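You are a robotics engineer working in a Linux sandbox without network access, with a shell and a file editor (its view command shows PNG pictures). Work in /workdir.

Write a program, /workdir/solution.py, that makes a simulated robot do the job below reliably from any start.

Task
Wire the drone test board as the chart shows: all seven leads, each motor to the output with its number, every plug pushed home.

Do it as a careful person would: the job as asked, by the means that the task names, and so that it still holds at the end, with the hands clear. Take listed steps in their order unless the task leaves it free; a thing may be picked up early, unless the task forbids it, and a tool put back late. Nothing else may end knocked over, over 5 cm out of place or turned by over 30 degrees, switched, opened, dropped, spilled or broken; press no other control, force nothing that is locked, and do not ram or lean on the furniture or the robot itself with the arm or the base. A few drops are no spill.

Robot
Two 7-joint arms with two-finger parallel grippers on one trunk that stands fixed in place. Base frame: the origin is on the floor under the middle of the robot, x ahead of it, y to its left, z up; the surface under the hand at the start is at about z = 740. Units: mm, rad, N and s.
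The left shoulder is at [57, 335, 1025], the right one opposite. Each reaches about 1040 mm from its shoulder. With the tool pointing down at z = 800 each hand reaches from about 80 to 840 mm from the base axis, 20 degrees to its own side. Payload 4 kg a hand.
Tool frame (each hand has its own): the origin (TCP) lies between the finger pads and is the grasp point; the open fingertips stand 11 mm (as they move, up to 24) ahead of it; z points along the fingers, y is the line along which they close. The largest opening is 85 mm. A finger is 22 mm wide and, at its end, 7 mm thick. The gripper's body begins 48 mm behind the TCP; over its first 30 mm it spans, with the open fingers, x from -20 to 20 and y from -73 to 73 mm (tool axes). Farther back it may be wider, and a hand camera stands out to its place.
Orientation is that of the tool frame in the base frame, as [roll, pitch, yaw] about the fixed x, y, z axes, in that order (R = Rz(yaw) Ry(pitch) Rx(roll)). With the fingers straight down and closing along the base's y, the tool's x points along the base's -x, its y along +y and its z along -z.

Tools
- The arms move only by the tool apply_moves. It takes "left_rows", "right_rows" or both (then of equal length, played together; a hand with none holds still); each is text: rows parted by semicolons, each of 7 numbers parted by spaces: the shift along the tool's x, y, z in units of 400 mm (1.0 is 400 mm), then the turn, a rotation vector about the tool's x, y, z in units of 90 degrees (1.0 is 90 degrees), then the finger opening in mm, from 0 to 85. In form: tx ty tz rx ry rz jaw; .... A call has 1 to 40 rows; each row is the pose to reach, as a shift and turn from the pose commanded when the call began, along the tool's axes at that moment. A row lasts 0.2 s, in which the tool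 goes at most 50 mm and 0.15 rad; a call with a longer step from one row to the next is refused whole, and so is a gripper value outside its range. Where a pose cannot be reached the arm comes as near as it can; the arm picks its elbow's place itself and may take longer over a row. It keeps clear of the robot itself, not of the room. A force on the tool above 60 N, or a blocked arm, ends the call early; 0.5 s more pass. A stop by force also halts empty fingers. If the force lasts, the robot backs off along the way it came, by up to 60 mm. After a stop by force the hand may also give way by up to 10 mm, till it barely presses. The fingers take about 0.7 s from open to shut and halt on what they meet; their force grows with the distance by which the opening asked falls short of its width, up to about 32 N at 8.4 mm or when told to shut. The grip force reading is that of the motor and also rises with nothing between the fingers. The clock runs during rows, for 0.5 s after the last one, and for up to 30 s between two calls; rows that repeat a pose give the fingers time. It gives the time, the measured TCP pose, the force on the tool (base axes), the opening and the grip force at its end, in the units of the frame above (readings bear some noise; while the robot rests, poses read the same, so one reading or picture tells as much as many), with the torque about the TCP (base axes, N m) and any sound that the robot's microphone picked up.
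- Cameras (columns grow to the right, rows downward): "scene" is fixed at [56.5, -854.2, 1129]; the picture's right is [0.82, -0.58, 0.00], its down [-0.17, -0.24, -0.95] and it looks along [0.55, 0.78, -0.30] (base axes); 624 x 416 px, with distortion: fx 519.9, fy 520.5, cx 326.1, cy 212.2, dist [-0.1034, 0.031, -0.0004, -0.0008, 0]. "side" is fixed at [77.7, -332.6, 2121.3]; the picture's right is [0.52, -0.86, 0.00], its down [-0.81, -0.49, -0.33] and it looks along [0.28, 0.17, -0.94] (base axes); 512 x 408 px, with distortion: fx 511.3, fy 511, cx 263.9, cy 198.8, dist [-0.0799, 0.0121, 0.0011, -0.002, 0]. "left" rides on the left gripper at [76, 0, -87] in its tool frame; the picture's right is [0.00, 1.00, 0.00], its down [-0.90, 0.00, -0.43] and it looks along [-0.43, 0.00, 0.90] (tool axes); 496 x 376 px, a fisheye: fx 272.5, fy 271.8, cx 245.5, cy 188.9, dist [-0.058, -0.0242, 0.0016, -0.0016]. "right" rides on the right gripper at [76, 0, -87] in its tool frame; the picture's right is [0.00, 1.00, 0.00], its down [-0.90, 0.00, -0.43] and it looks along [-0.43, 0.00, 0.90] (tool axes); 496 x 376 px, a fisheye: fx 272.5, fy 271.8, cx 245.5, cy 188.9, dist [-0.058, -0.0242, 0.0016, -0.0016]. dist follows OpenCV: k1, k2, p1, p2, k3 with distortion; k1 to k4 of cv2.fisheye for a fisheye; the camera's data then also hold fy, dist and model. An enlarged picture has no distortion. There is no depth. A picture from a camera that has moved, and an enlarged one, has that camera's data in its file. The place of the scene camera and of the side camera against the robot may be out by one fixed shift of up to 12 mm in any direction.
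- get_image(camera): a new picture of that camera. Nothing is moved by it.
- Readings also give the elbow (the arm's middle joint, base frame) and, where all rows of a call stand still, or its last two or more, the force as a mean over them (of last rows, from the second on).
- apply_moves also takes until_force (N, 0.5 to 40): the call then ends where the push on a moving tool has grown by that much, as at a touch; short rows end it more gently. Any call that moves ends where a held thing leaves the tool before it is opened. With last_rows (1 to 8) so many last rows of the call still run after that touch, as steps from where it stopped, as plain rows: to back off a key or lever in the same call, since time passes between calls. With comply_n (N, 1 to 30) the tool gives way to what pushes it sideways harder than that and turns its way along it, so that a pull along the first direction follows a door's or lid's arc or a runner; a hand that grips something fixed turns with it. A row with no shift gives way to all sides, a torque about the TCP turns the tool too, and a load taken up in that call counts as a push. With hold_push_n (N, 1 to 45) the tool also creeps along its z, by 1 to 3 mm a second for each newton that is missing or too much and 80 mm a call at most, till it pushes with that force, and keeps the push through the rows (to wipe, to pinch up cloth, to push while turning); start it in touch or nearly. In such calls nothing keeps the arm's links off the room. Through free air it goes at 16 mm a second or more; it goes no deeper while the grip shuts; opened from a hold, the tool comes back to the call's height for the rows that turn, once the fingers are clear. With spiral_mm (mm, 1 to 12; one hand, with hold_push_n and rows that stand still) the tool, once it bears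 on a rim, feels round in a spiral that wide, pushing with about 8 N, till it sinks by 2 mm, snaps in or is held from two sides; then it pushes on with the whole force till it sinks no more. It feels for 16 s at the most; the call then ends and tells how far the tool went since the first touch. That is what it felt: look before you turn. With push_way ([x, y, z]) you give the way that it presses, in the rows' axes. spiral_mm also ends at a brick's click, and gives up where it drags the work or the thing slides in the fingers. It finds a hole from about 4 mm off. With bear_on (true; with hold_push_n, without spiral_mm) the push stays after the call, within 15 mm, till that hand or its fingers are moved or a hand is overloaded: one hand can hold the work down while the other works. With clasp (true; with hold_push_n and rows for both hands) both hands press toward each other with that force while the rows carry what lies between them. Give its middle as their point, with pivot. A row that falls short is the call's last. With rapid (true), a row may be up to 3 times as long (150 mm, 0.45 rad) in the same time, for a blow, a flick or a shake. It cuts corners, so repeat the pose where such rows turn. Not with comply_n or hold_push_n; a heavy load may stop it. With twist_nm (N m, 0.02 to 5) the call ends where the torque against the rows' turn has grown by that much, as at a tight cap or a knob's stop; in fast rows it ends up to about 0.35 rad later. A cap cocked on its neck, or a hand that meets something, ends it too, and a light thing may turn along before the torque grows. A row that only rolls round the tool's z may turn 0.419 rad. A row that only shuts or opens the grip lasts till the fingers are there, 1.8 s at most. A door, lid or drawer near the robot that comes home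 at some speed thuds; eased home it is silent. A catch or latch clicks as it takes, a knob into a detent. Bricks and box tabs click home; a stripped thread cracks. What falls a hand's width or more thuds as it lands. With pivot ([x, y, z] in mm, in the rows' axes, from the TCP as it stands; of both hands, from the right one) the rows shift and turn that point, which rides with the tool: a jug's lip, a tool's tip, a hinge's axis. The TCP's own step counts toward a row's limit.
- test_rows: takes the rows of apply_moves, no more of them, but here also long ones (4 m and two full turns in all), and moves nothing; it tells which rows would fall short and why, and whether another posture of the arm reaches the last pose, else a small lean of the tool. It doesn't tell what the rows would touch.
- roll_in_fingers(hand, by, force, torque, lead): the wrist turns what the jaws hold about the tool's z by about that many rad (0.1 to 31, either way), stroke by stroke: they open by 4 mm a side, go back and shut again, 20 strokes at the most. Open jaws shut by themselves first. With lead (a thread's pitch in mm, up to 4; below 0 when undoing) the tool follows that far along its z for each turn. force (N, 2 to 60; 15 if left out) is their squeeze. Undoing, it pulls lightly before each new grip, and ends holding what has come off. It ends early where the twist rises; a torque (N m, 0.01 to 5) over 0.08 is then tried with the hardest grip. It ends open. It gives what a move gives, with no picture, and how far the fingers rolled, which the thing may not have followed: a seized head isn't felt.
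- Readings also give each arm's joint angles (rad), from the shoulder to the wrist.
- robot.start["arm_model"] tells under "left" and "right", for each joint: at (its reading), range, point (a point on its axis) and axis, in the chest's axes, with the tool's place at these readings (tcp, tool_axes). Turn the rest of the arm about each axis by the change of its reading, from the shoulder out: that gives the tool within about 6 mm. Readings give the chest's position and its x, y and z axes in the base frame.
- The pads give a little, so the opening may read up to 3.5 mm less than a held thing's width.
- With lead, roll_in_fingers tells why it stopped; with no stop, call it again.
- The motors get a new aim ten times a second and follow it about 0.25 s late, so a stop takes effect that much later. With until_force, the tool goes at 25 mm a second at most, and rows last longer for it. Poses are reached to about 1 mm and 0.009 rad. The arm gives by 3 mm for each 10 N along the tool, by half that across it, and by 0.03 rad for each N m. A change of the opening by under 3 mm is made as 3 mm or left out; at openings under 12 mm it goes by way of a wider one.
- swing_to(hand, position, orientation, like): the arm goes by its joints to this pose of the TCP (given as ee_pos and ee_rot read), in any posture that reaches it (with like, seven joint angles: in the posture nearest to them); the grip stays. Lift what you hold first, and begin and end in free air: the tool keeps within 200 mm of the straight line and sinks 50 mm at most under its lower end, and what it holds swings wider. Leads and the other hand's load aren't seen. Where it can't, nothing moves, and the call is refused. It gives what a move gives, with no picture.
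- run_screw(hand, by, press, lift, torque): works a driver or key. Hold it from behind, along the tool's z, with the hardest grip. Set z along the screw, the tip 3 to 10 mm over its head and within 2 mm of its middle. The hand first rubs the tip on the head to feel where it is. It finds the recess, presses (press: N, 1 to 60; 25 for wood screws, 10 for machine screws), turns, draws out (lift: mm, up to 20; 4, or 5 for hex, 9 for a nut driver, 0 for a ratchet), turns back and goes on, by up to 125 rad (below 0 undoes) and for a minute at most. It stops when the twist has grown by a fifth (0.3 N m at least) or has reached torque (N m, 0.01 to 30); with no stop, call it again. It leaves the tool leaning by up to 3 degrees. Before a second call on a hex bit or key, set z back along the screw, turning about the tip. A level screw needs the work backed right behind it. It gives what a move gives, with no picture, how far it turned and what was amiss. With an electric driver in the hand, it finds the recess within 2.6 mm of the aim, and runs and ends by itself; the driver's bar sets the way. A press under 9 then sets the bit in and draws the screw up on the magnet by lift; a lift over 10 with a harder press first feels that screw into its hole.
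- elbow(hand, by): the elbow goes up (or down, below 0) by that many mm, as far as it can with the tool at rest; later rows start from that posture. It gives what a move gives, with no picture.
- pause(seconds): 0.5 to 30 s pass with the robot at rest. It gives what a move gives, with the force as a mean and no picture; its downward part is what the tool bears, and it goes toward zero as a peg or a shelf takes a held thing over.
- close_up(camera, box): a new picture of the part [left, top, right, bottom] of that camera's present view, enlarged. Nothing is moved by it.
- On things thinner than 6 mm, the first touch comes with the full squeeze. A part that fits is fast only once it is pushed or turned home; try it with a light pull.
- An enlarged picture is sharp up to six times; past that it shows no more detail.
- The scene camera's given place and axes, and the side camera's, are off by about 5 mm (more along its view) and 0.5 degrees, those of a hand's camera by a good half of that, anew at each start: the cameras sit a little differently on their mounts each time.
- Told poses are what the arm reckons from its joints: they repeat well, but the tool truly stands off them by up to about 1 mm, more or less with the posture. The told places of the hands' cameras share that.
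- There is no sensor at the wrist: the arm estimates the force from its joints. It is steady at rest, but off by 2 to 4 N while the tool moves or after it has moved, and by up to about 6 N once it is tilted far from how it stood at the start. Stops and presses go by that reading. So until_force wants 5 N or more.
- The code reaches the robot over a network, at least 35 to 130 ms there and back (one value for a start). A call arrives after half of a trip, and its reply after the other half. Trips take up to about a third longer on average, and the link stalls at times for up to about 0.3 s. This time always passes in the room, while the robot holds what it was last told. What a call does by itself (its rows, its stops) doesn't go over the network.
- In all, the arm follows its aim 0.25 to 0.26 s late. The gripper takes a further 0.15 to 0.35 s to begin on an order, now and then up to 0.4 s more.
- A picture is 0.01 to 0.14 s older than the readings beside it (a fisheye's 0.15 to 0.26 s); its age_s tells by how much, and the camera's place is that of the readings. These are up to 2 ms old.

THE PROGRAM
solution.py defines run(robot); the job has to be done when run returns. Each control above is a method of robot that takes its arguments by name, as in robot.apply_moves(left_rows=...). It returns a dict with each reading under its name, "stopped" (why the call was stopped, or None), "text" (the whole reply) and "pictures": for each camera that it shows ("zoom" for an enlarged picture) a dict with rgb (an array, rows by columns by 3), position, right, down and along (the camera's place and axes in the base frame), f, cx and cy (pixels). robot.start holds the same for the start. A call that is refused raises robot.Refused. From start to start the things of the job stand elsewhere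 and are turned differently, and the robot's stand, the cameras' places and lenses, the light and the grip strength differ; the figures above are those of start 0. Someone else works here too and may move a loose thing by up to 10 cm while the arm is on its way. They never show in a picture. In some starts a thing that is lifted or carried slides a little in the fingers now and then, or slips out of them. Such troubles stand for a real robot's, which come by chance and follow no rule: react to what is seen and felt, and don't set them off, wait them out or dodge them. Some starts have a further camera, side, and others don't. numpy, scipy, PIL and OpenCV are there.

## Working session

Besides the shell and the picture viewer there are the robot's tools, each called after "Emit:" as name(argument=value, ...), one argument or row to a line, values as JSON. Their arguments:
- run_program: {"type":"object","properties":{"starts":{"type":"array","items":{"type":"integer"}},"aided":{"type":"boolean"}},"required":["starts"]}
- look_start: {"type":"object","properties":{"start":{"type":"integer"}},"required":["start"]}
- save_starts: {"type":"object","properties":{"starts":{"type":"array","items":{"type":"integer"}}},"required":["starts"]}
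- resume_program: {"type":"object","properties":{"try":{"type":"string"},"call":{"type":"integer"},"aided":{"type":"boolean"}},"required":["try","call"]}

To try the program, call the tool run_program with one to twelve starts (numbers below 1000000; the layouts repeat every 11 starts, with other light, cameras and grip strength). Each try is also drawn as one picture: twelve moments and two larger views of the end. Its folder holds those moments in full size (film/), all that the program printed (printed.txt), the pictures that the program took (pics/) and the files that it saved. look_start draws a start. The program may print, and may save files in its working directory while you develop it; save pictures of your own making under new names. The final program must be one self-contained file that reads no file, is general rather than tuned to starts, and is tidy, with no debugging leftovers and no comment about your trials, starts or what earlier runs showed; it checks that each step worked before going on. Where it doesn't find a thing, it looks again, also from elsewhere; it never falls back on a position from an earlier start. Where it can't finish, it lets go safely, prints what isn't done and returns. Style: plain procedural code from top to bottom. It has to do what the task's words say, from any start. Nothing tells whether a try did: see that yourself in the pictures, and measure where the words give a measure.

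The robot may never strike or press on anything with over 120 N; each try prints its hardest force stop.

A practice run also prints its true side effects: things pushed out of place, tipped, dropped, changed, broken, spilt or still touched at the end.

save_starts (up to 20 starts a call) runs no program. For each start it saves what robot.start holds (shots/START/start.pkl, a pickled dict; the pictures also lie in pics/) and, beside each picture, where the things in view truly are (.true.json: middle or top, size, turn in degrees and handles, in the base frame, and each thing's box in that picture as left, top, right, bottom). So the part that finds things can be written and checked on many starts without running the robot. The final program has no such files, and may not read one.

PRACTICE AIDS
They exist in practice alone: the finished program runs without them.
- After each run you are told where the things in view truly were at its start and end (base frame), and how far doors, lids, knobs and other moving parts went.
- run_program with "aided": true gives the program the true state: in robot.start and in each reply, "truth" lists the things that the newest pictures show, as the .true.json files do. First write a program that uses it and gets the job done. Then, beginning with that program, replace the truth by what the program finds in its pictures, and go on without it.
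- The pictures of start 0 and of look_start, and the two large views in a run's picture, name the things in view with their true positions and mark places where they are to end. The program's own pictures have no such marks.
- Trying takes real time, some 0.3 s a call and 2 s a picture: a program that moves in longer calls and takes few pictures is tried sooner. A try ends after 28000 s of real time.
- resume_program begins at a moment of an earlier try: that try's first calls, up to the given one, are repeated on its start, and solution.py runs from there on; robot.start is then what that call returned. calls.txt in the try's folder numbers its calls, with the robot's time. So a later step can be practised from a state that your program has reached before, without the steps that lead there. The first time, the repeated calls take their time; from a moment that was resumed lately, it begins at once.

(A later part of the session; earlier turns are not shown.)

```bash
cd /workdir && cat > dev/spirals.py <<'E'
import sys,re,glob,numpy as np
T={}
for l in open('/tmp/t1.txt').readlines()+open('/tmp/t2.txt').readlines():
    p=l.strip().split(' | ')
    for q in p[1:]:
        m=re.match(r'(.*) rx (\S+) ry (\S+) up (\S+)',q)
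        if np.hypot(float(m[2]),float(m[3]))>2.3: T[p[0],m[1]]=q[len(m[1]):]
n=0;first={}
for d in sorted(glob.glob('runs/03[6-9]_*')+glob.glob('runs/04[034]_*')):
    run=d[5:].replace('_start','_'); cur=None
    for l in open(d+'/log.txt'):
        m=re.search(r' socket (.*?) share',l)
        if m: cur=dict(name=m[1],push=[],spiral=None)
        g=lambda k:np.array(re.search(k+r'=\[([^]]*)\]',l)[1].split(),float)
        if cur and ' push tip' in l: cur['push'].append((g('tip'),g('force'),g('tilt')))
        if cur and ' spiral tip' in l: cur['spiral']=(len(cur['push']),g('tip'),g('force'))
        if cur and ' eased tip' in l:
            n+=1; first.setdefault(cur['name'],[]).append((cur['push'][0][0][2],cur['push'][0][1][2]))
            t=T.get((run,cur['name']),'')
            if cur['spiral'] or t or np.linalg.norm(g('force')[:2])>6:
                s=cur['spiral']; b=cur['push'][s[0]-1] if s else None
                print(run,cur['name'],'n=%d'%len(cur['push']),'SPIRAL at %d z=%.1f f=%.1f -> z=%.1f'%(s[0],b[0][2],b[1][2],s[1][2]) if s else '','eased',g('force'),'maxF %.0f'%max(p[1][2] for p in cur['push']),t)
print(n)
for k,v in first.items(): v=np.array(v); print(k,'first z %.1f+-%.1f f %.1f+-%.1f max %.1f'%(v[:,0].mean(),v[:,0].std(),v[:,1].mean(),v[:,1].std(),v[:,1].max()))
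E
python3 dev/spirals.py
```

```text
036_110 OUT 1 n=7 SPIRAL at 1 z=-1.1 f=9.3 -> z=-3.9 eased [-0.8 -0.3  0.4] maxF 24 
036_110 MOTOR 1 n=4 SPIRAL at 1 z=-1.5 f=9.7 -> z=-3.6 eased [-4.4 -3.4  8.2] maxF 20 
036_110 OUT 3 n=6 SPIRAL at 1 z=2.5 f=14.2 -> z=-2.0 eased [-0.8 -0.1  0.7] maxF 22 
036_110 OUT 3 n=4 SPIRAL at 1 z=2.6 f=15.4 -> z=-1.8 eased [0.  8.9 8.4] maxF 19 
036_110 OUT 3 n=6 SPIRAL at 1 z=2.2 f=14.5 -> z=-2.0 eased [ 0.4 -0.6  1.6] maxF 22 
036_110 MOTOR 1 n=4 SPIRAL at 1 z=2.0 f=14.4 -> z=-2.5 eased [12.3  2.4  4.3] maxF 19 
036_110 MOTOR 1 n=4 SPIRAL at 1 z=-1.7 f=9.8 -> z=-3.7 eased [ 2.1 -5.5  7.2] maxF 21 
036_110 MOTOR 1 n=5 SPIRAL at 1 z=1.9 f=14.8 -> z=-2.5 eased [-0.6  2.4  2.4] maxF 20 
036_110 MOTOR 1 n=5 SPIRAL at 1 z=1.9 f=14.2 -> z=-2.0 eased [ 1.5 -1.4 -1.3] maxF 19 
036_110 OUT 3 n=6 SPIRAL at 1 z=-0.0 f=10.9 -> z=-3.2 eased [2.4 0.2 0.9] maxF 22 
036_110 OUT 3 n=6 SPIRAL at 1 z=2.2 f=12.5 -> z=-2.5 eased [ 0.5  1.3 -0.9] maxF 22 
036_110 OUT 3 n=6 SPIRAL at 1 z=0.0 f=10.2 -> z=-3.2 eased [ 1.1 -1.   1.1] maxF 22 
036_110 hub 12 V n=4 SPIRAL at 1 z=1.6 f=13.0 -> z=-3.5 eased [0.1 0.  2.1] maxF 16 
036_110 MOTOR 4 n=3 SPIRAL at 1 z=-2.2 f=12.0 -> z=-3.1 eased [13.3  1.6  8.9] maxF 19 
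036_111 OUT 1 n=8 SPIRAL at 2 z=-1.8 f=13.0 -> z=-5.1 eased [ 2.3 -0.9  2.6] maxF 26 
036_111 MOTOR 2 n=4 SPIRAL at 1 z=-3.0 f=9.3 -> z=-4.8 eased [-10.6  -6.    7.9] maxF 21 
036_112 MOTOR 1 n=5 SPIRAL at 1 z=-2.9 f=9.1 -> z=-4.7 eased [ 0.4 -2.5  5. ] maxF 21 
036_112 CAMERA n=4 SPIRAL at 1 z=-1.0 f=11.6 -> z=-4.9 eased [-2.5 -1.3  0. ] maxF 16 
036_113 MOTOR 1 n=6 SPIRAL at 2 z=-3.1 f=13.6 -> z=-3.9 eased [-3.8 -3.1  5.4] maxF 24 
036_113 OUT 3 n=5 SPIRAL at 1 z=-1.7 f=9.7 -> z=-3.7 eased [-2.7 -6.1  8.6] maxF 24 
036_113 MOTOR 3 n=4 SPIRAL at 1 z=-2.1 f=9.1 -> z=-4.9 eased [-0.8  0.4  7.3] maxF 19 
036_113 OUT 2 n=5  eased [0.2 0.  1.2] maxF 24  rx -0.2 ry 2.3 up 1.0 (0.68)
036_113 USB n=4 SPIRAL at 1 z=-2.8 f=10.2 -> z=-5.1 eased [ 1.8 -0.4  2.3] maxF 13 
036_114 MOTOR 1 n=4 SPIRAL at 1 z=-2.0 f=10.0 -> z=-3.3 eased [ 2.9 -9.  11.1] maxF 22 
036_114 OUT 3 n=6 SPIRAL at 1 z=-1.3 f=9.5 -> z=-3.2 eased [-2.1 -0.3 -0.8] maxF 20 
036_114 OUT 3 n=6 SPIRAL at 1 z=-0.5 f=9.4 -> z=-3.2 eased [ 0.  -0.8 -0.1] maxF 20 
036_114 MOTOR 3 n=6 SPIRAL at 1 z=-1.4 f=9.3 -> z=-4.6 eased [0.1 0.2 1.8] maxF 23 
036_114 hub 12 V n=4 SPIRAL at 1 z=-2.3 f=10.0 -> z=-4.6 eased [ 0.4  0.6 -0.2] maxF 13 
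036_114 OUT 2 n=5 SPIRAL at 1 z=1.6 f=12.9 -> z=-2.7 eased [ 0.7 -3.   7.5] maxF 23 
036_114 CAMERA n=3 SPIRAL at 1 z=-2.2 f=9.5 -> z=-3.7 eased [ -6.8 -12.3  10.8] maxF 17 
036_115 MOTOR 1 n=4 SPIRAL at 1 z=-1.6 f=10.2 -> z=-3.5 eased [-0.8 -5.4  7.3] maxF 20 
036_115 OUT 3 n=7 SPIRAL at 2 z=-2.8 f=9.4 -> z=-3.4 eased [-0.2 -0.5  0.4] maxF 22 
036_115 MOTOR 3 n=4 SPIRAL at 1 z=-2.5 f=9.5 -> z=-5.0 eased [ 1.8 -1.9  8.4] maxF 20 
036_115 OUT 2 n=5 SPIRAL at 1 z=-1.5 f=10.6 -> z=-3.5 eased [-1.1 -6.4  8. ] maxF 26 
036_115 CAMERA n=4 SPIRAL at 1 z=1.1 f=15.2 -> z=-2.4 eased [ 2.3  0.2 -1.7] maxF 15 
036_116 MOTOR 3 n=5  eased [ 1.1 -0.3 -1.2] maxF 22  rx 0.8 ry 2.6 up -0.7 (0.51)
036_116 OUT 4 n=6 SPIRAL at 1 z=-1.4 f=9.9 -> z=-4.1 eased [-1.   1.4  2.1] maxF 22 
036_116 MOTOR 4 n=5 SPIRAL at 1 z=-3.2 f=9.4 -> z=-4.7 eased [1.7 0.7 0.1] maxF 23 
036_116 MOTOR 2 n=5 SPIRAL at 1 z=0.4 f=13.9 -> z=-4.2 eased [-2.  -2.   3.5] maxF 23 
036_116 USB n=3 SPIRAL at 1 z=-2.7 f=9.7 -> z=-5.1 eased [-13.6   6.4   9.9] maxF 16 
036_116 SCANNER n=6 SPIRAL at 1 z=-1.2 f=11.3 -> z=-8.9 eased [-1.2  1.5  2. ] maxF 27 
036_117 OUT 1 n=6 SPIRAL at 2 z=-1.2 f=15.0 -> z=-4.5 eased [-3.   1.3 11.5] maxF 26 
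036_117 OUT 3 n=6 SPIRAL at 1 z=-1.3 f=9.1 -> z=-4.0 eased [1.3 0.3 2.1] maxF 24 
036_117 MOTOR 3 n=6 SPIRAL at 1 z=-2.4 f=9.2 -> z=-4.5 eased [0.8 1.2 0.5] maxF 22 
036_117 MOTOR 4 n=5 SPIRAL at 1 z=-2.5 f=9.6 -> z=-4.4 eased [0.1 0.9 2.2] maxF 24 
036_117 OUT 2 n=5 SPIRAL at 1 z=-1.4 f=9.4 -> z=-4.3 eased [ 0.5 -0.6  5.9] maxF 24 
036_118 MOTOR 1 n=5 SPIRAL at 1 z=0.8 f=11.1 -> z=-3.8 eased [-0.5  0.3 -0.4] maxF 18 
036_118 OUT 3 n=5 SPIRAL at 1 z=0.9 f=11.4 -> z=-3.7 eased [-0.2  2.9  6.4] maxF 24 
036_118 OUT 4 n=6 SPIRAL at 1 z=-1.2 f=9.1 -> z=-4.0 eased [ 0.  -0.8  0.1] maxF 21 
036_118 MOTOR 4 n=4 SPIRAL at 1 z=-2.7 f=10.8 -> z=-3.9 eased [ 2.2 -0.8  9.6] maxF 26 
036_118 LAN n=4 SPIRAL at 1 z=-1.0 f=10.3 -> z=-7.2 eased [-0.3 -0.2  0. ] maxF 13 
036_119 OUT 1 n=8 SPIRAL at 2 z=-1.1 f=12.2 -> z=-4.1 eased [-1.3 -0.5  0.1] maxF 23 
036_119 MOTOR 1 n=4 SPIRAL at 1 z=-2.1 f=9.3 -> z=-3.6 eased [-3.6 -5.3  9.3] maxF 20 
036_119 OUT 3 n=4 SPIRAL at 1 z=1.2 f=12.1 -> z=-3.1 eased [-4.8 -2.1  9.2] maxF 18 
036_119 OUT 4 n=6  eased [-1.1  0.2  2. ] maxF 25  rx 0.4 ry 3.8 up -0.6 (0.58)
036_119 MOTOR 4 n=4 SPIRAL at 1 z=1.7 f=16.4 -> z=-2.8 eased [ 0.5 -0.5 -0.4] maxF 16 
036_119 OUT 2 n=6 SPIRAL at 1 z=1.5 f=14.7 -> z=-1.9 eased [ 1.3 -0.6  1. ] maxF 23 
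036_119 CAMERA n=4 SPIRAL at 1 z=-1.3 f=11.7 -> z=-2.3 eased [-1.4 -0.6  0.9] maxF 16 
036_119 CAMERA n=2 SPIRAL at 1 z=-1.6 f=11.4 -> z=-3.6 eased [ 0.3 -2.3  7.8] maxF 12 
036_119 CAMERA n=4 SPIRAL at 1 z=-2.0 f=9.6 -> z=-2.5 eased [0.7 0.5 0. ] maxF 15 
036_120 OUT 1 n=7 SPIRAL at 1 z=-2.3 f=9.5 -> z=-4.9 eased [1.3 1.1 3.7] maxF 26 
036_120 MOTOR 1 n=7 SPIRAL at 1 z=1.3 f=14.5 -> z=-0.8 eased [-1.6 -9.7  8.1] maxF 43 
036_120 MOTOR 1 n=6 SPIRAL at 1 z=1.0 f=13.8 -> z=-0.9 eased [1.3 1.  9.3] maxF 40 
036_120 MOTOR 1 n=6 SPIRAL at 1 z=-0.3 f=12.9 -> z=-3.3 eased [-1.4 -2.5  8.7] maxF 40 
036_120 MOTOR 1 n=7 SPIRAL at 1 z=0.9 f=13.6 -> z=-1.3 eased [ 0.1 -5.8  6.5] maxF 41 
036_120 OUT 3 n=5 SPIRAL at 1 z=-1.5 f=9.2 -> z=-3.6 eased [ 0.  -3.4  9.8] maxF 24 
036_120 OUT 4 n=6  eased [-2.3 -1.7 -0.5] maxF 24  rx -0.4 ry 2.6 up 0.9 (0.63)
036_120 CAMERA n=4 SPIRAL at 1 z=-0.6 f=10.9 -> z=-4.6 eased [ 1.4  0.2 -0.3] maxF 15  rx -0.4 ry 4.2 up 1.2 (0.77)
037_121 OUT 4 n=6 SPIRAL at 1 z=-1.5 f=10.6 -> z=-6.4 eased [ 0.4 -2.7  1.5] maxF 30 
037_121 OUT 2 n=4 SPIRAL at 1 z=-1.1 f=10.7 -> z=-4.8 eased [-1.3 -3.1 12.5] maxF 23 
037_121 USB n=4 SPIRAL at 1 z=-2.4 f=10.5 -> z=-5.0 eased [ 0.9 -3.2  0.5] maxF 14 
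037_121 SCANNER n=4 SPIRAL at 1 z=-0.4 f=13.4 -> z=-8.2 eased [-0.8 -1.5  1.3] maxF 13 
037_122 OUT 1 n=8 SPIRAL at 2 z=-1.4 f=11.3 -> z=-4.4 eased [-0.4 -1.   3.2] maxF 25 
037_122 MOTOR 1 n=4 SPIRAL at 1 z=-2.2 f=10.0 -> z=-4.3 eased [-0.2 -2.7  7.8] maxF 19 
037_122 MOTOR 4 n=4 SPIRAL at 1 z=-3.1 f=9.5 -> z=-4.5 eased [-2.1 -4.4  5.3] maxF 18 
037_122 OUT 2 n=6 SPIRAL at 1 z=-0.5 f=11.7 -> z=-3.8 eased [0.5 0.8 2.1] maxF 24 
037_122 MOTOR 2 n=4 SPIRAL at 1 z=-2.5 f=9.1 -> z=-4.8 eased [ 9.9 -9.6  6.8] maxF 23 
037_123 OUT 1 n=7 SPIRAL at 1 z=-1.0 f=9.4 -> z=-4.2 eased [0.9 0.2 2. ] maxF 26 
037_123 MOTOR 3 n=6 SPIRAL at 1 z=-1.3 f=10.8 -> z=-4.0 eased [-0.8  1.1  1.1] maxF 23 
037_124 MOTOR 1 n=5 SPIRAL at 1 z=-2.9 f=9.6 -> z=-5.0 eased [-0.7 -2.6  0.8] maxF 19 
037_124 MOTOR 3 n=4 SPIRAL at 1 z=-2.3 f=9.7 -> z=-4.3 eased [-2.2 -2.1 11.4] maxF 23  rx -0.7 ry -3.8 up 0.7 (0.44)
037_124 MOTOR 4 n=5 SPIRAL at 1 z=-2.8 f=10.0 -> z=-4.4 eased [-1.7 -2.3 -0.6] maxF 21 
037_124 MOTOR 2 n=4 SPIRAL at 1 z=-2.8 f=10.1 -> z=-4.4 eased [-3.1  2.2  9.3] maxF 20 
037_124 CAMERA n=4 SPIRAL at 1 z=-0.5 f=11.0 -> z=-4.6 eased [-0.7  0.3  0.6] maxF 17  rx -0.2 ry -4.2 up 0.4 (0.78)
037_125 MOTOR 2 n=4 SPIRAL at 1 z=-2.1 f=9.8 -> z=-4.0 eased [-0.7 -0.6 13.5] maxF 26 
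037_125 USB n=5 SPIRAL at 1 z=-2.1 f=9.1 -> z=-4.5 eased [-0.9 -0.1  1.5] maxF 20  rx 0.4 ry -2.8 up -0.2 (0.73)
037_126 OUT 1 n=6 SPIRAL at 1 z=1.9 f=10.3 -> z=-2.3 eased [ 1.2 -0.3 -0.9] maxF 22 
037_126 MOTOR 1 n=4 SPIRAL at 1 z=-2.6 f=9.4 -> z=-4.8 eased [2.9 3.  8.3] maxF 22 
037_126 MOTOR 3 n=6 SPIRAL at 1 z=-1.5 f=9.9 -> z=-4.7 eased [-2.5  0.  -0.3] maxF 25 
037_126 OUT 4 n=5 SPIRAL at 1 z=-1.5 f=9.4 -> z=-4.2 eased [-9.5  5.8 11.9] maxF 22  rx -0.3 ry 3.0 up 0.6 (0.56)
037_126 OUT 2 n=6 SPIRAL at 1 z=-2.2 f=9.4 -> z=-4.4 eased [ 1.6 -2.2  1.7] maxF 25 
037_126 MOTOR 2 n=4 SPIRAL at 1 z=-2.5 f=9.5 -> z=-4.8 eased [ 0.5 -8.1  7.3] maxF 23 
038_127 OUT 1 n=8 SPIRAL at 2 z=-1.5 f=12.2 -> z=-4.8 eased [0.2 1.1 2.9] maxF 25 
038_127 MOTOR 1 n=5 SPIRAL at 1 z=-2.7 f=9.6 -> z=-4.3 eased [ 2.3  1.  -0.9] maxF 19 
038_127 MOTOR 3 n=5 SPIRAL at 1 z=-1.7 f=10.1 -> z=-4.2 eased [-1.2  4.6  8.6] maxF 23 
038_127 OUT 2 n=5 SPIRAL at 1 z=-1.2 f=11.3 -> z=-4.7 eased [-11.5   2.    6.8] maxF 22 
038_127 CAMERA n=3 SPIRAL at 1 z=-2.9 f=10.5 -> z=-5.0 eased [ 9.  -7.   8.6] maxF 16 
038_127 LAN n=7  eased [1.2 0.2 1. ] maxF 32  rx -0.1 ry 2.7 up 0.6 (0.59)
038_128 OUT 4 n=8 SPIRAL at 1 z=-2.5 f=9.2 -> z=-3.9 eased [-3.1  0.4  1. ] maxF 30 
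038_128 MOTOR 4 n=4 SPIRAL at 1 z=-3.2 f=9.2 -> z=-5.0 eased [-0.7  0.3  8.4] maxF 22 
038_128 MOTOR 2 n=4 SPIRAL at 1 z=-3.0 f=9.4 -> z=-4.6 eased [-4.3 -3.4  8.8] maxF 22 
038_128 CAMERA n=3 SPIRAL at 1 z=-1.0 f=11.7 -> z=-4.8 eased [-1.5 -1.8  9.1] maxF 17 
038_129 OUT 3 n=6 SPIRAL at 1 z=-1.7 f=9.2 -> z=-4.8 eased [2.5 0.9 2.7] maxF 25 
038_129 OUT 4 n=6 SPIRAL at 1 z=-1.2 f=9.7 -> z=-3.8 eased [0.5 0.  0.9] maxF 21 
038_129 OUT 2 n=6 SPIRAL at 1 z=-2.4 f=9.8 -> z=-4.5 eased [-0.2 -2.4  3.4] maxF 25 
038_129 CAMERA n=4 SPIRAL at 1 z=-2.9 f=10.3 -> z=-4.6 eased [ 0.5 -0.9  0. ] maxF 14 
038_130 USB n=4 SPIRAL at 1 z=-2.2 f=10.1 -> z=-4.1 eased [ 0.4 -2.6  0. ] maxF 13 
038_131 OUT 2 n=6 SPIRAL at 1 z=-1.8 f=9.5 -> z=-4.4 eased [ 0.9 -0.7  2.1] maxF 24 
038_131 CAMERA n=4 SPIRAL at 1 z=-0.3 f=13.7 -> z=-3.7 eased [-0.9 -1.5  3.2] maxF 15 
038_132 OUT 3 n=7 SPIRAL at 2 z=-1.2 f=12.9 -> z=-4.6 eased [1.7 1.8 0.5] maxF 22 
038_132 MOTOR 3 n=6 SPIRAL at 1 z=-0.8 f=10.8 -> z=-4.3 eased [-0.2  1.6  2.1] maxF 24 
038_132 OUT 4 n=6  eased [-0.8 -1.6 -0.5] maxF 24  rx 0.0 ry 3.5 up -0.4 (0.59)
038_132 CAMERA n=4 SPIRAL at 1 z=1.6 f=13.4 -> z=-2.6 eased [-0.7 -0.9  1.4] maxF 15 
038_133 OUT 1 n=6 SPIRAL at 2 z=-1.2 f=14.9 -> z=-4.6 eased [-5.5  5.3  9.7] maxF 23 
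038_133 OUT 3 n=6 SPIRAL at 1 z=-1.5 f=9.8 -> z=-4.5 eased [-2.9  1.1  1.3] maxF 22 
038_133 MOTOR 4 n=4 SPIRAL at 1 z=-2.8 f=9.3 -> z=-5.1 eased [-3.  -3.1 10. ] maxF 23 
038_133 CAMERA n=4 SPIRAL at 1 z=-0.3 f=9.9 -> z=-4.4 eased [ 0.1 -3.6 -2.2] maxF 14 
038_134 MOTOR 4 n=5 SPIRAL at 1 z=-3.0 f=9.9 -> z=-4.6 eased [1.  0.  1.4] maxF 22 
038_134 MOTOR 2 n=6 SPIRAL at 1 z=-2.9 f=9.8 -> z=-3.9 eased [  5.2 -11.5   7.9] maxF 36  rx 2.6 ry -2.5 up 0.7 (0.75)
038_134 CAMERA n=4 SPIRAL at 1 z=-3.2 f=9.1 -> z=-4.3 eased [-2.1  0.4  1.3] maxF 15 
038_135 OUT 1 n=8 SPIRAL at 2 z=-1.5 f=12.1 -> z=-4.2 eased [ 1.3 -0.9 -1.2] maxF 24 
038_135 MOTOR 3 n=4 SPIRAL at 1 z=-2.6 f=9.3 -> z=-4.5 eased [ 1.8 -8.3  6.7] maxF 20 
038_135 OUT 4 n=6 SPIRAL at 1 z=-0.9 f=10.1 -> z=-4.0 eased [-1.1  0.2  2.3] maxF 22 
038_135 MOTOR 2 n=4 SPIRAL at 1 z=-3.1 f=9.9 -> z=-4.4 eased [-2.4  1.4  8.6] maxF 21 
038_136 OUT 1 n=6 SPIRAL at 2 z=-1.1 f=12.6 -> z=-4.4 eased [ 4.8 -4.4  4.6] maxF 20 
038_136 OUT 4 n=6 SPIRAL at 1 z=-0.9 f=9.1 -> z=-4.0 eased [-0.5 -0.6  1.5] maxF 22 
038_136 MOTOR 4 n=4 SPIRAL at 1 z=-2.7 f=9.9 -> z=-4.9 eased [-0.4  0.3  7.3] maxF 23 
039_137 OUT 1 n=8 SPIRAL at 2 z=-0.9 f=13.4 -> z=-4.0 eased [-0.5  0.2  1.1] maxF 25 
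039_137 MOTOR 4 n=3 SPIRAL at 1 z=-2.8 f=9.5 -> z=-4.7 eased [-2.4  1.5 11.6] maxF 18 
039_137 CAMERA n=4 SPIRAL at 1 z=-0.5 f=13.7 -> z=-4.2 eased [ 1.8 -1.2  1.9] maxF 16 
039_138 MOTOR 1 n=4 SPIRAL at 1 z=-2.6 f=9.1 -> z=-5.0 eased [ -6.2 -10.6   8.2] maxF 19 
039_138 computer 12 V n=3 SPIRAL at 1 z=-3.2 f=9.7 -> z=-5.0 eased [ 3.  -5.9  9.3] maxF 17 
039_138 MOTOR 2 n=5 SPIRAL at 1 z=0.4 f=16.5 -> z=-3.7 eased [-2.5  0.   0. ] maxF 21 
039_138 CAMERA n=3 SPIRAL at 1 z=-0.1 f=11.4 -> z=-4.0 eased [-0.2 -4.9  5.6] maxF 14 
039_139 OUT 1 n=7 SPIRAL at 1 z=-0.8 f=9.8 -> z=-3.9 eased [ 0.8 -2.2 -0.1] maxF 24 
039_139 MOTOR 4 n=5 SPIRAL at 1 z=-2.6 f=10.8 -> z=-4.3 eased [0.8 0.  0. ] maxF 23 
039_139 MOTOR 2 n=4 SPIRAL at 1 z=-2.7 f=9.1 -> z=-4.7 eased [ 8.3 -7.6  5.1] maxF 21 
039_140 MOTOR 3 n=6 SPIRAL at 1 z=-1.1 f=9.6 -> z=-4.4 eased [-1.   0.5  0.8] maxF 24 
039_140 MOTOR 4 n=4 SPIRAL at 1 z=-3.0 f=9.1 -> z=-4.7 eased [ 0.4 -7.2  8.6] maxF 24 
039_140 CAMERA n=3 SPIRAL at 1 z=-0.2 f=12.0 -> z=-4.6 eased [-12.7  -6.    8. ] maxF 14 
039_141 OUT 3 n=6 SPIRAL at 1 z=-1.3 f=9.3 -> z=-4.4 eased [ 1.4  1.2 -0.7] maxF 20 
039_141 OUT 4 n=6 SPIRAL at 1 z=-1.1 f=10.0 -> z=-4.0 eased [1.5 0.  1.4] maxF 22 
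039_141 OUT 2 n=5 SPIRAL at 1 z=-2.0 f=9.1 -> z=-4.6 eased [-1.6 -6.  10.4] maxF 26 
039_141 MOTOR 2 n=4 SPIRAL at 1 z=-3.0 f=9.5 -> z=-4.5 eased [  5.1 -13.6   5.6] maxF 22  rx 4.8 ry -0.7 up 1.3 (0.72)
039_142 MOTOR 3 n=5 SPIRAL at 1 z=-2.0 f=10.3 -> z=-4.3 eased [13.8  3.3  6. ] maxF 26 
039_142 OUT 4 n=6 SPIRAL at 1 z=-1.7 f=9.1 -> z=-4.5 eased [-0.5 -2.1  1.6] maxF 22 
039_142 CAMERA n=4 SPIRAL at 1 z=-0.1 f=12.1 -> z=-4.1 eased [-1.8  0.8  0.4] maxF 15  rx -0.4 ry -3.0 up 0.3 (0.76)
039_142 SCANNER n=5 SPIRAL at 2 z=-1.7 f=14.0 -> z=-8.2 eased [ 0.6  1.1 -0.5] maxF 14 
039_143 OUT 1 n=7 SPIRAL at 1 z=-1.1 f=9.5 -> z=-4.2 eased [0.  1.  2.4] maxF 26 
039_143 MOTOR 1 n=4 SPIRAL at 1 z=-2.7 f=9.6 -> z=-4.4 eased [-1.  -1.1  8.5] maxF 20 
039_143 OUT 3 n=6 SPIRAL at 2 z=-0.9 f=15.7 -> z=-4.3 eased [-10.4  -1.    7.5] maxF 23 
039_143 MOTOR 3 n=4 SPIRAL at 1 z=-2.7 f=10.4 -> z=-4.8 eased [-0.4  1.3 10.2] maxF 22 
039_143 OUT 4 n=5 SPIRAL at 2 z=-2.9 f=11.4 -> z=-6.7 eased [-0.6  0.2  9.8] maxF 20 
039_143 OUT 2 n=6 SPIRAL at 1 z=-0.8 f=11.4 -> z=-3.7 eased [-0.7 -0.9  0.5] maxF 24 
039_143 USB n=4 SPIRAL at 1 z=-2.9 f=9.4 -> z=-5.0 eased [-2.1  2.3  3.1] maxF 15 
039_143 CAMERA n=4 SPIRAL at 1 z=0.2 f=12.6 -> z=-4.0 eased [-2.9  0.   2.8] maxF 14 
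039_144 OUT 1 n=6 SPIRAL at 1 z=-0.8 f=9.5 -> z=-4.3 eased [-1.   0.   1.1] maxF 20 
039_144 OUT 3 n=4 SPIRAL at 1 z=-1.8 f=9.3 -> z=-4.6 eased [-5.2  2.6 11.7] maxF 23 
039_144 MOTOR 2 n=5 SPIRAL at 1 z=0.3 f=11.4 -> z=-4.3 eased [-0.2 -1.   0.1] maxF 22 
039_144 CAMERA n=3 SPIRAL at 1 z=-1.2 f=11.7 -> z=-5.2 eased [-4.9 -1.3  8.8] maxF 16  rx 0.1 ry -4.5 up 0.8 (0.67)
039_145 OUT 3 n=5 SPIRAL at 1 z=-2.4 f=9.3 -> z=-4.6 eased [ 3.  -2.5  6.5] maxF 23 
039_145 OUT 4 n=5 SPIRAL at 1 z=-1.5 f=9.6 -> z=-4.4 eased [-3.2  4.3  9.2] maxF 22 
039_145 MOTOR 2 n=4 SPIRAL at 1 z=-2.7 f=10.3 -> z=-4.1 eased [ 1.2 -8.1  7. ] maxF 22 
039_145 CAMERA n=4 SPIRAL at 1 z=-2.4 f=9.9 -> z=-4.4 eased [-0.3 -2.   0.4] maxF 15 
039_146 OUT 3 n=6 SPIRAL at 1 z=-0.9 f=9.1 -> z=-4.5 eased [-0.4 -1.7 -0.8] maxF 22 
039_146 MOTOR 2 n=5 SPIRAL at 1 z=-1.6 f=10.8 -> z=-4.5 eased [0.2 1.4 0.8] maxF 22 
039_146 USB n=4 SPIRAL at 1 z=-2.7 f=10.6 -> z=-4.8 eased [-0.9  0.1  3.9] maxF 14 
039_146 CAMERA n=4 SPIRAL at 1 z=-0.6 f=13.0 -> z=-3.9 eased [0.6 0.8 1.2] maxF 15 
039_147 MOTOR 1 n=6 SPIRAL at 1 z=-2.7 f=9.5 -> z=-4.4 eased [-0.6 -0.5  3.4] maxF 27 
039_147 MOTOR 3 n=5  eased [2.6 0.  0.8] maxF 22  rx 0.5 ry 3.6 up -0.7 (0.50)
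039_147 CAMERA n=4 SPIRAL at 1 z=0.5 f=12.9 -> z=-4.1 eased [-0.8  1.6  3.1] maxF 16 
039_148 OUT 1 n=7 SPIRAL at 1 z=-1.2 f=9.4 -> z=-4.3 eased [0.2 0.3 1.6] maxF 26 
039_148 MOTOR 1 n=4 SPIRAL at 1 z=-2.2 f=9.6 -> z=-4.5 eased [-12.3  -5.9  11.3] maxF 23 
039_148 OUT 3 n=5 SPIRAL at 1 z=0.3 f=10.5 -> z=-4.5 eased [2.5 2.9 5.9] maxF 22 
039_148 MOTOR 3 n=6 SPIRAL at 1 z=-2.3 f=9.1 -> z=-4.4 eased [ 2.3  0.3 -0.6] maxF 23 
039_148 OUT 2 n=6 SPIRAL at 1 z=-0.1 f=11.7 -> z=-3.8 eased [-0.2 -0.6  0.5] maxF 23 
039_148 MOTOR 2 n=5 SPIRAL at 1 z=-1.4 f=13.3 -> z=-4.4 eased [0.6 0.6 1.9] maxF 22 
040_149 OUT 1 n=8 SPIRAL at 2 z=-1.2 f=12.2 -> z=-4.3 eased [-3.3  0.1  1.2] maxF 23 
040_149 OUT 4 n=6 SPIRAL at 1 z=-1.5 f=9.6 -> z=-3.9 eased [ 1.1 -0.3  1.6] maxF 22 
040_149 MOTOR 4 n=5 SPIRAL at 1 z=-2.8 f=10.8 -> z=-3.5 eased [-1.   0.8 -0.2] maxF 22 
040_149 USB n=4 SPIRAL at 1 z=-2.6 f=9.2 -> z=-4.9 eased [ 0.1 -0.3  1.5] maxF 14 
040_150 SCANNER n=4 SPIRAL at 1 z=0.9 f=12.5 -> z=-7.0 eased [1.9 0.  0.4] maxF 14 
040_151 OUT 1 n=8 SPIRAL at 2 z=-1.3 f=11.8 -> z=-4.3 eased [ 0.8 -0.6 -1.2] maxF 24 
040_151 MOTOR 3 n=4 SPIRAL at 1 z=-2.3 f=9.8 -> z=-4.3 eased [-4.7  5.3 12.1] maxF 22 
040_151 OUT 4 n=6 SPIRAL at 1 z=-0.8 f=9.4 -> z=-3.7 eased [-0.8 -0.9  0.9] maxF 19  rx 0.0 ry 3.3 up -0.8 (0.64)
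040_151 MOTOR 2 n=5 SPIRAL at 1 z=-2.5 f=11.3 -> z=-4.1 eased [ 1.5 -2.5  1.4] maxF 22 
040_152 OUT 2 n=5 SPIRAL at 1 z=-2.6 f=9.6 -> z=-4.5 eased [ 1.  -0.6  7.2] maxF 24 
040_152 MOTOR 2 n=4 SPIRAL at 1 z=-1.0 f=12.4 -> z=-4.5 eased [-3.9  1.4 10.6] maxF 24 
040_152 CAMERA n=4 SPIRAL at 1 z=0.2 f=12.5 -> z=-4.2 eased [-0.1  0.1  0.2] maxF 15 
040_153 MOTOR 1 n=6 SPIRAL at 1 z=-1.9 f=9.2 -> z=-4.5 eased [2.7 0.7 2.4] maxF 27 
040_153 OUT 3 n=5 SPIRAL at 1 z=-1.0 f=9.5 -> z=-4.8 eased [ 1.1 -5.4  8.3] maxF 24 
040_153 MOTOR 3 n=6 SPIRAL at 1 z=-0.1 f=12.2 -> z=-4.1 eased [-0.2 -0.4  1.6] maxF 25 
040_153 OUT 2 n=6 SPIRAL at 1 z=-2.3 f=9.7 -> z=-4.4 eased [-1.  -0.7 -0.2] maxF 24 
040_154 OUT 3 n=6 SPIRAL at 1 z=-2.0 f=9.3 -> z=-4.3 eased [ 1.  -1.8  1.7] maxF 22 
040_154 MOTOR 4 n=5 SPIRAL at 1 z=-2.9 f=9.6 -> z=-4.9 eased [-2.3 -1.1 -0.2] maxF 23 
040_155 OUT 3 n=6 SPIRAL at 1 z=-1.5 f=9.2 -> z=-4.4 eased [0.7 1.1 0. ] maxF 21 
040_155 MOTOR 2 n=5 SPIRAL at 1 z=-1.1 f=11.5 -> z=-4.6 eased [-0.4  0.7  3.9] maxF 22 
040_155 CAMERA n=4 SPIRAL at 1 z=-2.5 f=10.3 -> z=-4.0 eased [2.  0.8 1.6] maxF 14 
040_156 OUT 3 n=7 SPIRAL at 2 z=-3.1 f=12.8 -> z=-4.2 eased [ -1.4 -10.    8.4] maxF 28 
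040_156 OUT 2 n=6 SPIRAL at 1 z=-2.2 f=10.2 -> z=-4.8 eased [-0.6 -2.4 -0.4] maxF 21 
040_156 MOTOR 2 n=5 SPIRAL at 1 z=-2.7 f=9.6 -> z=-4.8 eased [ 0.7 -0.1 -0.8] maxF 22 
040_156 CAMERA n=4 SPIRAL at 1 z=-0.8 f=11.0 -> z=-4.0 eased [2.3 1.3 1. ] maxF 16  rx -0.3 ry -2.7 up 0.2 (0.77)
040_157 MOTOR 1 n=6 SPIRAL at 1 z=0.4 f=12.4 -> z=-4.3 eased [ 0.9 -0.1  0.3] maxF 24 
040_157 OUT 4 n=6 SPIRAL at 1 z=-1.0 f=9.4 -> z=-4.5 eased [1.6 1.  0.5] maxF 21 
040_157 OUT 2 n=6 SPIRAL at 1 z=-1.3 f=9.4 -> z=-4.1 eased [1.6 1.3 0.5] maxF 24 
040_157 CAMERA n=3 SPIRAL at 1 z=0.1 f=13.9 -> z=-3.9 eased [9.  3.8 6.5] maxF 16  rx -0.1 ry -2.4 up 1.2 (0.78)
040_158 MOTOR 1 n=4 SPIRAL at 1 z=-1.5 f=9.9 -> z=-5.3 eased [-3.  -0.6 10.1] maxF 22 
040_158 CAMERA n=4 SPIRAL at 1 z=-2.9 f=9.5 -> z=-5.3 eased [-1.1  1.5  1.8] maxF 16 
040_159 MOTOR 4 n=4 SPIRAL at 1 z=-2.8 f=10.0 -> z=-5.0 eased [12.4  1.   8. ] maxF 24 
040_159 OUT 2 n=6 SPIRAL at 1 z=-2.7 f=10.0 -> z=-4.5 eased [0.  0.7 2.3] maxF 24 
040_159 SCANNER n=5 SPIRAL at 2 z=-1.6 f=16.1 -> z=-9.3 eased [ 0.2 -0.9  0.7] maxF 16 
043_200 OUT 1 n=7 SPIRAL at 1 z=-1.6 f=9.1 -> z=-3.9 eased [ 0.4 -2.5  1.8] maxF 26 
043_200 hub 12 V n=3 SPIRAL at 1 z=-2.9 f=9.1 -> z=-5.4 eased [-9.4 -7.2 10.1] maxF 15 
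043_200 OUT 2 n=6 SPIRAL at 1 z=-2.2 f=10.3 -> z=-3.9 eased [1.8 0.  1.6] maxF 25 
043_200 USB n=3  eased [-0.4  1.   1.7] maxF 13  rx -3.6 ry -1.3 up 1.3 (0.33)
043_201 OUT 3 n=6 SPIRAL at 1 z=-2.2 f=10.0 -> z=-4.4 eased [ 0.3 -0.5  1.9] maxF 25 
043_201 OUT 2 n=6 SPIRAL at 1 z=-1.2 f=10.3 -> z=-4.4 eased [ 0.3 -0.7  0.8] maxF 23 
043_201 MOTOR 2 n=4 SPIRAL at 1 z=-2.8 f=9.9 -> z=-4.6 eased [-2.2  1.2 12. ] maxF 24 
043_201 CAMERA n=3  eased [-0.3  0.9  0.8] maxF 14  rx -0.7 ry -2.7 up 0.2 (0.87)
043_202 MOTOR 1 n=6 SPIRAL at 1 z=0.9 f=11.3 -> z=-3.9 eased [-0.2 -1.3  0.2] maxF 22 
043_202 OUT 3 n=5 SPIRAL at 1 z=-1.6 f=9.7 -> z=-4.2 eased [-8.2 -1.8  9.5] maxF 23 
043_202 OUT 4 n=6 SPIRAL at 1 z=-0.6 f=10.4 -> z=-4.2 eased [2.9 0.4 1.6] maxF 22 
043_202 OUT 2 n=6 SPIRAL at 1 z=-1.6 f=9.2 -> z=-4.1 eased [-1.4 -2.3  0.2] maxF 22 
043_203 MOTOR 1 n=5 SPIRAL at 1 z=-2.1 f=10.3 -> z=-4.9 eased [-1.3 -9.5  9.4] maxF 28 
043_203 OUT 4 n=6 SPIRAL at 2 z=-1.0 f=14.3 -> z=-4.1 eased [-3.1  2.1  9.8] maxF 25 
043_203 MOTOR 4 n=3 SPIRAL at 1 z=-0.3 f=16.0 -> z=-5.0 eased [ 3.4 -2.5  9.5] maxF 19 
043_203 CAMERA n=3 SPIRAL at 1 z=-2.5 f=9.3 -> z=-5.3 eased [ 0.9 10.1  6.7] maxF 16 
043_204 MOTOR 1 n=4 SPIRAL at 1 z=-2.4 f=9.5 -> z=-4.6 eased [-2.2 -7.3  8.5] maxF 21 
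043_204 OUT 3 n=4 SPIRAL at 1 z=-1.6 f=9.1 -> z=-4.5 eased [-3.7 -0.7  9.1] maxF 20 
043_205 OUT 1 n=7 SPIRAL at 1 z=-1.1 f=10.2 -> z=-4.3 eased [-0.4  0.6  1.5] maxF 26 
043_205 OUT 3 n=6 SPIRAL at 1 z=-1.3 f=9.4 -> z=-4.5 eased [ 0.5 -0.1  1.4] maxF 23 
043_205 OUT 4 n=6  eased [1.3 0.  0.6] maxF 23  rx -0.1 ry 4.1 up -0.5 (0.61)
043_205 MOTOR 2 n=5 SPIRAL at 1 z=0.1 f=12.7 -> z=-4.3 eased [-0.4  0.6  1.1] maxF 22 
043_205 USB n=4 SPIRAL at 1 z=-1.8 f=11.8 -> z=-4.0 eased [-1.  -1.6  2.6] maxF 15 
043_205 CAMERA n=3 SPIRAL at 1 z=0.8 f=14.0 -> z=-4.1 eased [ 1.7 -1.2  7.1] maxF 14 
043_206 MOTOR 1 n=5 SPIRAL at 1 z=-2.6 f=9.2 -> z=-4.5 eased [10.1  2.6  4.6] maxF 24 
043_206 MOTOR 4 n=4 SPIRAL at 1 z=-3.1 f=9.7 -> z=-5.1 eased [-14.    3.6  10.4] maxF 22 
043_206 OUT 2 n=6 SPIRAL at 1 z=-2.1 f=10.4 -> z=-4.8 eased [ 0.9 -1.   0.3] maxF 23 
043_206 CAMERA n=4 SPIRAL at 1 z=-1.1 f=10.7 -> z=-4.5 eased [-1.9 -1.2  1.6] maxF 17  rx -0.4 ry -2.4 up 1.3 (0.85)
043_207 OUT 1 n=8 SPIRAL at 2 z=-0.9 f=13.3 -> z=-4.1 eased [-0.6 -2.2  0.6] maxF 25 
043_207 OUT 3 n=6 SPIRAL at 1 z=-1.9 f=9.7 -> z=-4.4 eased [1.8 0.  2.5] maxF 24 
043_207 MOTOR 3 n=6 SPIRAL at 1 z=-1.2 f=9.2 -> z=-4.2 eased [ 1.6 -0.1  1.4] maxF 24 
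043_207 OUT 4 n=6 SPIRAL at 1 z=-1.2 f=9.3 -> z=-3.8 eased [-0.5  1.   1.9] maxF 21 
043_207 OUT 2 n=6 SPIRAL at 1 z=-2.4 f=9.3 -> z=-4.7 eased [1.4 0.1 0.6] maxF 24 
043_208 MOTOR 1 n=5 SPIRAL at 1 z=-2.4 f=10.1 -> z=-4.6 eased [-6.2 -5.1  9.5] maxF 26 
043_208 OUT 3 n=6 SPIRAL at 1 z=-0.8 f=9.2 -> z=-3.4 eased [ 0.5  0.2 -0.2] maxF 21 
043_208 OUT 4 n=7 SPIRAL at 2 z=-1.7 f=15.5 -> z=-4.6 eased [1.4 0.  1.2] maxF 22 
043_208 OUT 2 n=5 SPIRAL at 1 z=-2.1 f=9.8 -> z=-3.8 eased [-2.8  2.7  6.9] maxF 23 
043_208 MOTOR 2 n=4 SPIRAL at 1 z=-2.5 f=9.4 -> z=-5.0 eased [-1.1 -4.9  8.3] maxF 21 
044_153 MOTOR 3 n=4 SPIRAL at 1 z=-2.6 f=9.5 -> z=-4.4 eased [-3.4 -2.2  7.6] maxF 19 
044_153 MOTOR 4 n=4 SPIRAL at 1 z=-2.6 f=9.2 -> z=-5.2 eased [-2.7 -2.9  9.9] maxF 23 
044_153 OUT 2 n=4 SPIRAL at 1 z=-0.6 f=10.9 -> z=-3.8 eased [ 4.7 12.5  6.5] maxF 19 
044_153 MOTOR 2 n=5 SPIRAL at 1 z=-2.8 f=9.6 -> z=-4.5 eased [ 0.1 -0.4 -0.2] maxF 22 
044_153 CAMERA n=4 SPIRAL at 1 z=0.3 f=11.0 -> z=-4.1 eased [-1.3  0.   0.9] maxF 14 
044_208 OUT 3 n=6 SPIRAL at 1 z=0.7 f=10.0 -> z=-3.7 eased [1.7 1.1 0.7] maxF 23 
044_208 OUT 2 n=6 SPIRAL at 1 z=-2.0 f=9.1 -> z=-4.0 eased [-0.8  0.3  0.6] maxF 24 
044_208 CAMERA n=3 SPIRAL at 1 z=-2.9 f=9.7 -> z=-5.1 eased [ -0.9 -15.2   8.7] maxF 16 
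880
OUT 1 first z -1.5+-0.6 f 7.8+-1.2 max 10.3
MOTOR 1 first z -1.9+-1.3 f 9.2+-2.0 max 14.8
OUT 3 first z -1.3+-1.2 f 8.8+-1.9 max 15.4
MOTOR 3 first z -2.2+-0.5 f 8.4+-1.2 max 12.2
hub 12 V first z -3.2+-0.7 f 7.0+-1.6 max 13.0
computer 12 V first z -3.6+-0.3 f 6.3+-1.5 max 9.7
OUT 4 first z -1.7+-0.5 f 8.2+-1.2 max 10.6
MOTOR 4 first z -3.0+-0.8 f 9.2+-1.6 max 16.4
OUT 2 first z -1.8+-0.8 f 9.1+-1.5 max 14.7
MOTOR 2 first z -2.5+-0.9 f 9.3+-1.7 max 16.5
USB first z -3.0+-1.1 f 7.3+-2.2 max 11.8
CAMERA first z -1.8+-1.4 f 9.9+-2.2 max 15.2
LAN first z -4.5+-0.6 f 5.8+-1.3 max 10.3
SCANNER first z -4.5+-1.2 f 5.8+-2.1 max 13.4
```

```bash
cd /workdir && ls dev | tr '\n' ' '; sed -n '419,428p' runs/039_start141/calls.txt; head -c 1200 dev/press.py; grep -A2 "hold_push_n" runs/039_start141/log.txt runs/039_start142/log.txt | sed -E 's/ +/ /g; s/\[ /[/g; s/ q=\[[^]]*\]//g; s/^runs.039_start//' | cut -c1-170 | head -32
```

```text
L.sh at.py base.py base2.py bias.py boardcal.py bundle.pkl bundle.py bundle2.py c2.py c3.py c4.py c5.py cal.py cal2.py chain.py chain2.py clean_041.py clean_045.py col.py crops.py cross.py cross2.py ctl.py depth.py dims.py dims2.py dragged.py ends.py exp7.py fakeslide.py fault.py fault2.py fault3.py fault4.py flips.py four.py ins.pkl ins.py insp.py k10.py k11.py k2.py k3.py k4.py k5.py k6.py k7.py k8.py k9.py kin.py lan.py lethang.py like.py lint.py maps.py mont.py notes.py piv.py press.py priors.py pushes.py r4.py r5.py r6.py raw.py reg.py regb.py regs.py room.py scramble.py seat.py sheet.py slide.py spirals.py src_016 src_018 src_020 src_023 src_029 src_036 src_038 src_039 src_040 src_041 src_045 src_tints surv.py survey.py t1.py t10.py t11.py t2.py t3.py t4.py t5.py t6.py t7.py t8.py t9.py tilts.py tilts2.py tint.py tint2.py tints.pkl tl.py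 tri.py two.py x1.py x2.py x3.py 419 763.0 s apply_moves
420 763.1 s close_up
421 764.8 s apply_moves
422 765.8 s apply_moves
423 782.6 s apply_moves
424 783.8 s apply_moves
425 784.9 s apply_moves
426 785.9 s apply_moves
427 786.9 s apply_moves
428 788.5 s apply_moves
import sys,re,numpy as np
D={}
for f in sys.argv[1:]:
    cur=None
    for l in open(f):
        m=re.search(r' socket (.*?) share',l)
        if m: name=m.group(1); cur=[]; 
        m=re.search(r' push tip=\[([^]]*)\] force=\[([^]]*)\]',l)
        if m and cur is not None: cur.append((float(m.group(1).split()[2]),float(m.group(2).split()[2])))
        if ' eased ' in l and cur: D.setdefault(name,[]).append((max(c[1] for c in cur),f.split('/')[1])); cur=None
for k,v in D.items():
    v.sort(); print(k,len(v),'median %.0f'%v[len(v)//2][0],[(round(a),b[:3]+b[9:]) for a,b in v[-4:]])
141/log.txt: c176 t=330.3 apply {'hold_push_n': 12, 'spiral_mm': 4} r [650.6 6.3 811.8] sw=75 F=[0.7, -0.2, -0.2] w=21.3
141/log.txt- >> the right tool went since the first touch: [-0.3, -0.5, -3.4]
141/log.txt- >> stopped in row 3 (right hand): it sank and bears again, or is held from two sides; the commanded pose is now the measured one
--
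141/log.txt: c330 t=601.4 apply {'hold_push_n': 12, 'spiral_mm': 4} l [603.6 -104.5 810.6] sw=72 F=[-3.0, -1.8, 0.9] w=20.7
141/log.txt- >> the left tool went since the first touch: [-3.7, 2.7, -3.9]
141/log.txt- >> stopped in row 3 (left hand): it sank and bears again, or is held from two sides; the commanded pose is now the measured one
--
141/log.txt: c409 t=747.5 apply {'hold_push_n': 12, 'spiral_mm': 4} r [605.1 5.3 811.6] sw=72 F=[-4.0, -5.9, 8.8] w=20.7
141/log.txt- >> the right tool went since the first touch: [-2.3, -1.2, -3.0]
141/log.txt-t=747.5 c=409 spiral tip=[-0.34 0.34 -4.6 ] force=[-3.4 -6.4 9.5]
--
141/log.txt: c423 t=782.6 apply {'hold_push_n': 12, 'spiral_mm': 4} l [540.6 80.1 811.2] sw=73 F=[0.7, -14.8, 7.2] w=20.7
141/log.txt- >> the left tool went since the first touch: [-2.5, 2.5, -1.8]
141/log.txt-t=782.6 c=423 spiral tip=[-0.15 0.34 -4.49] force=[3.4 -14.9 5.6]
--
142/log.txt: c168 t=303.6 apply {'hold_push_n': 12, 'spiral_mm': 4} l [648.1 78.6 811.6] sw=76 F=[12.2, 3.7, 8.1] w=20.8
142/log.txt- >> the left tool went since the first touch: [-4.2, 0.7, -3.2]
142/log.txt-t=303.6 c=168 spiral tip=[-0.47 0.46 -4.33] force=[11.3 3.5 7.2]
--
142/log.txt: c324 t=565.9 apply {'hold_push_n': 12, 'spiral_mm': 4} l [604.3 -104.5 811.1] sw=69 F=[-0.4, 2.9, 1.6] w=21.2
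142/log.txt- >> the left tool went since the first touch: [-4.1, 1.6, -3.5]
142/log.txt- >> stopped in row 3 (left hand): it sank and bears again, or is held from two sides; the commanded pose is now the measured one
--
142/log.txt: c491 t=842.8 apply {'hold_push_n': 12, 'spiral_mm': 4} r [607. -185. 811.8] sw=90 F=[0.9, -0.7, 2.1] w=10.1
142/log.txt- >> the right tool went since the first touch: [-0.5, -1.3, -3.9]
142/log.txt- >> stopped in row 3 (right hand): it sank and bears again, or is held from two sides; the commanded pose is now the measured one
--
142/log.txt: c591 t=1008.0 apply {'hold_push_n': 12, 'spiral_mm': 4} l [606.5 84. 812.9] sw=81 F=[0.2, 0.1, 5.2] w=12.0
142/log.txt- >> the left tool went since the first touch: [-2.0, 0.5, -6.6]
142/log.txt- >> stopped in row 3 (left hand): it sank and bears again, or is held from two sides; the commanded pose is now the measured one
```

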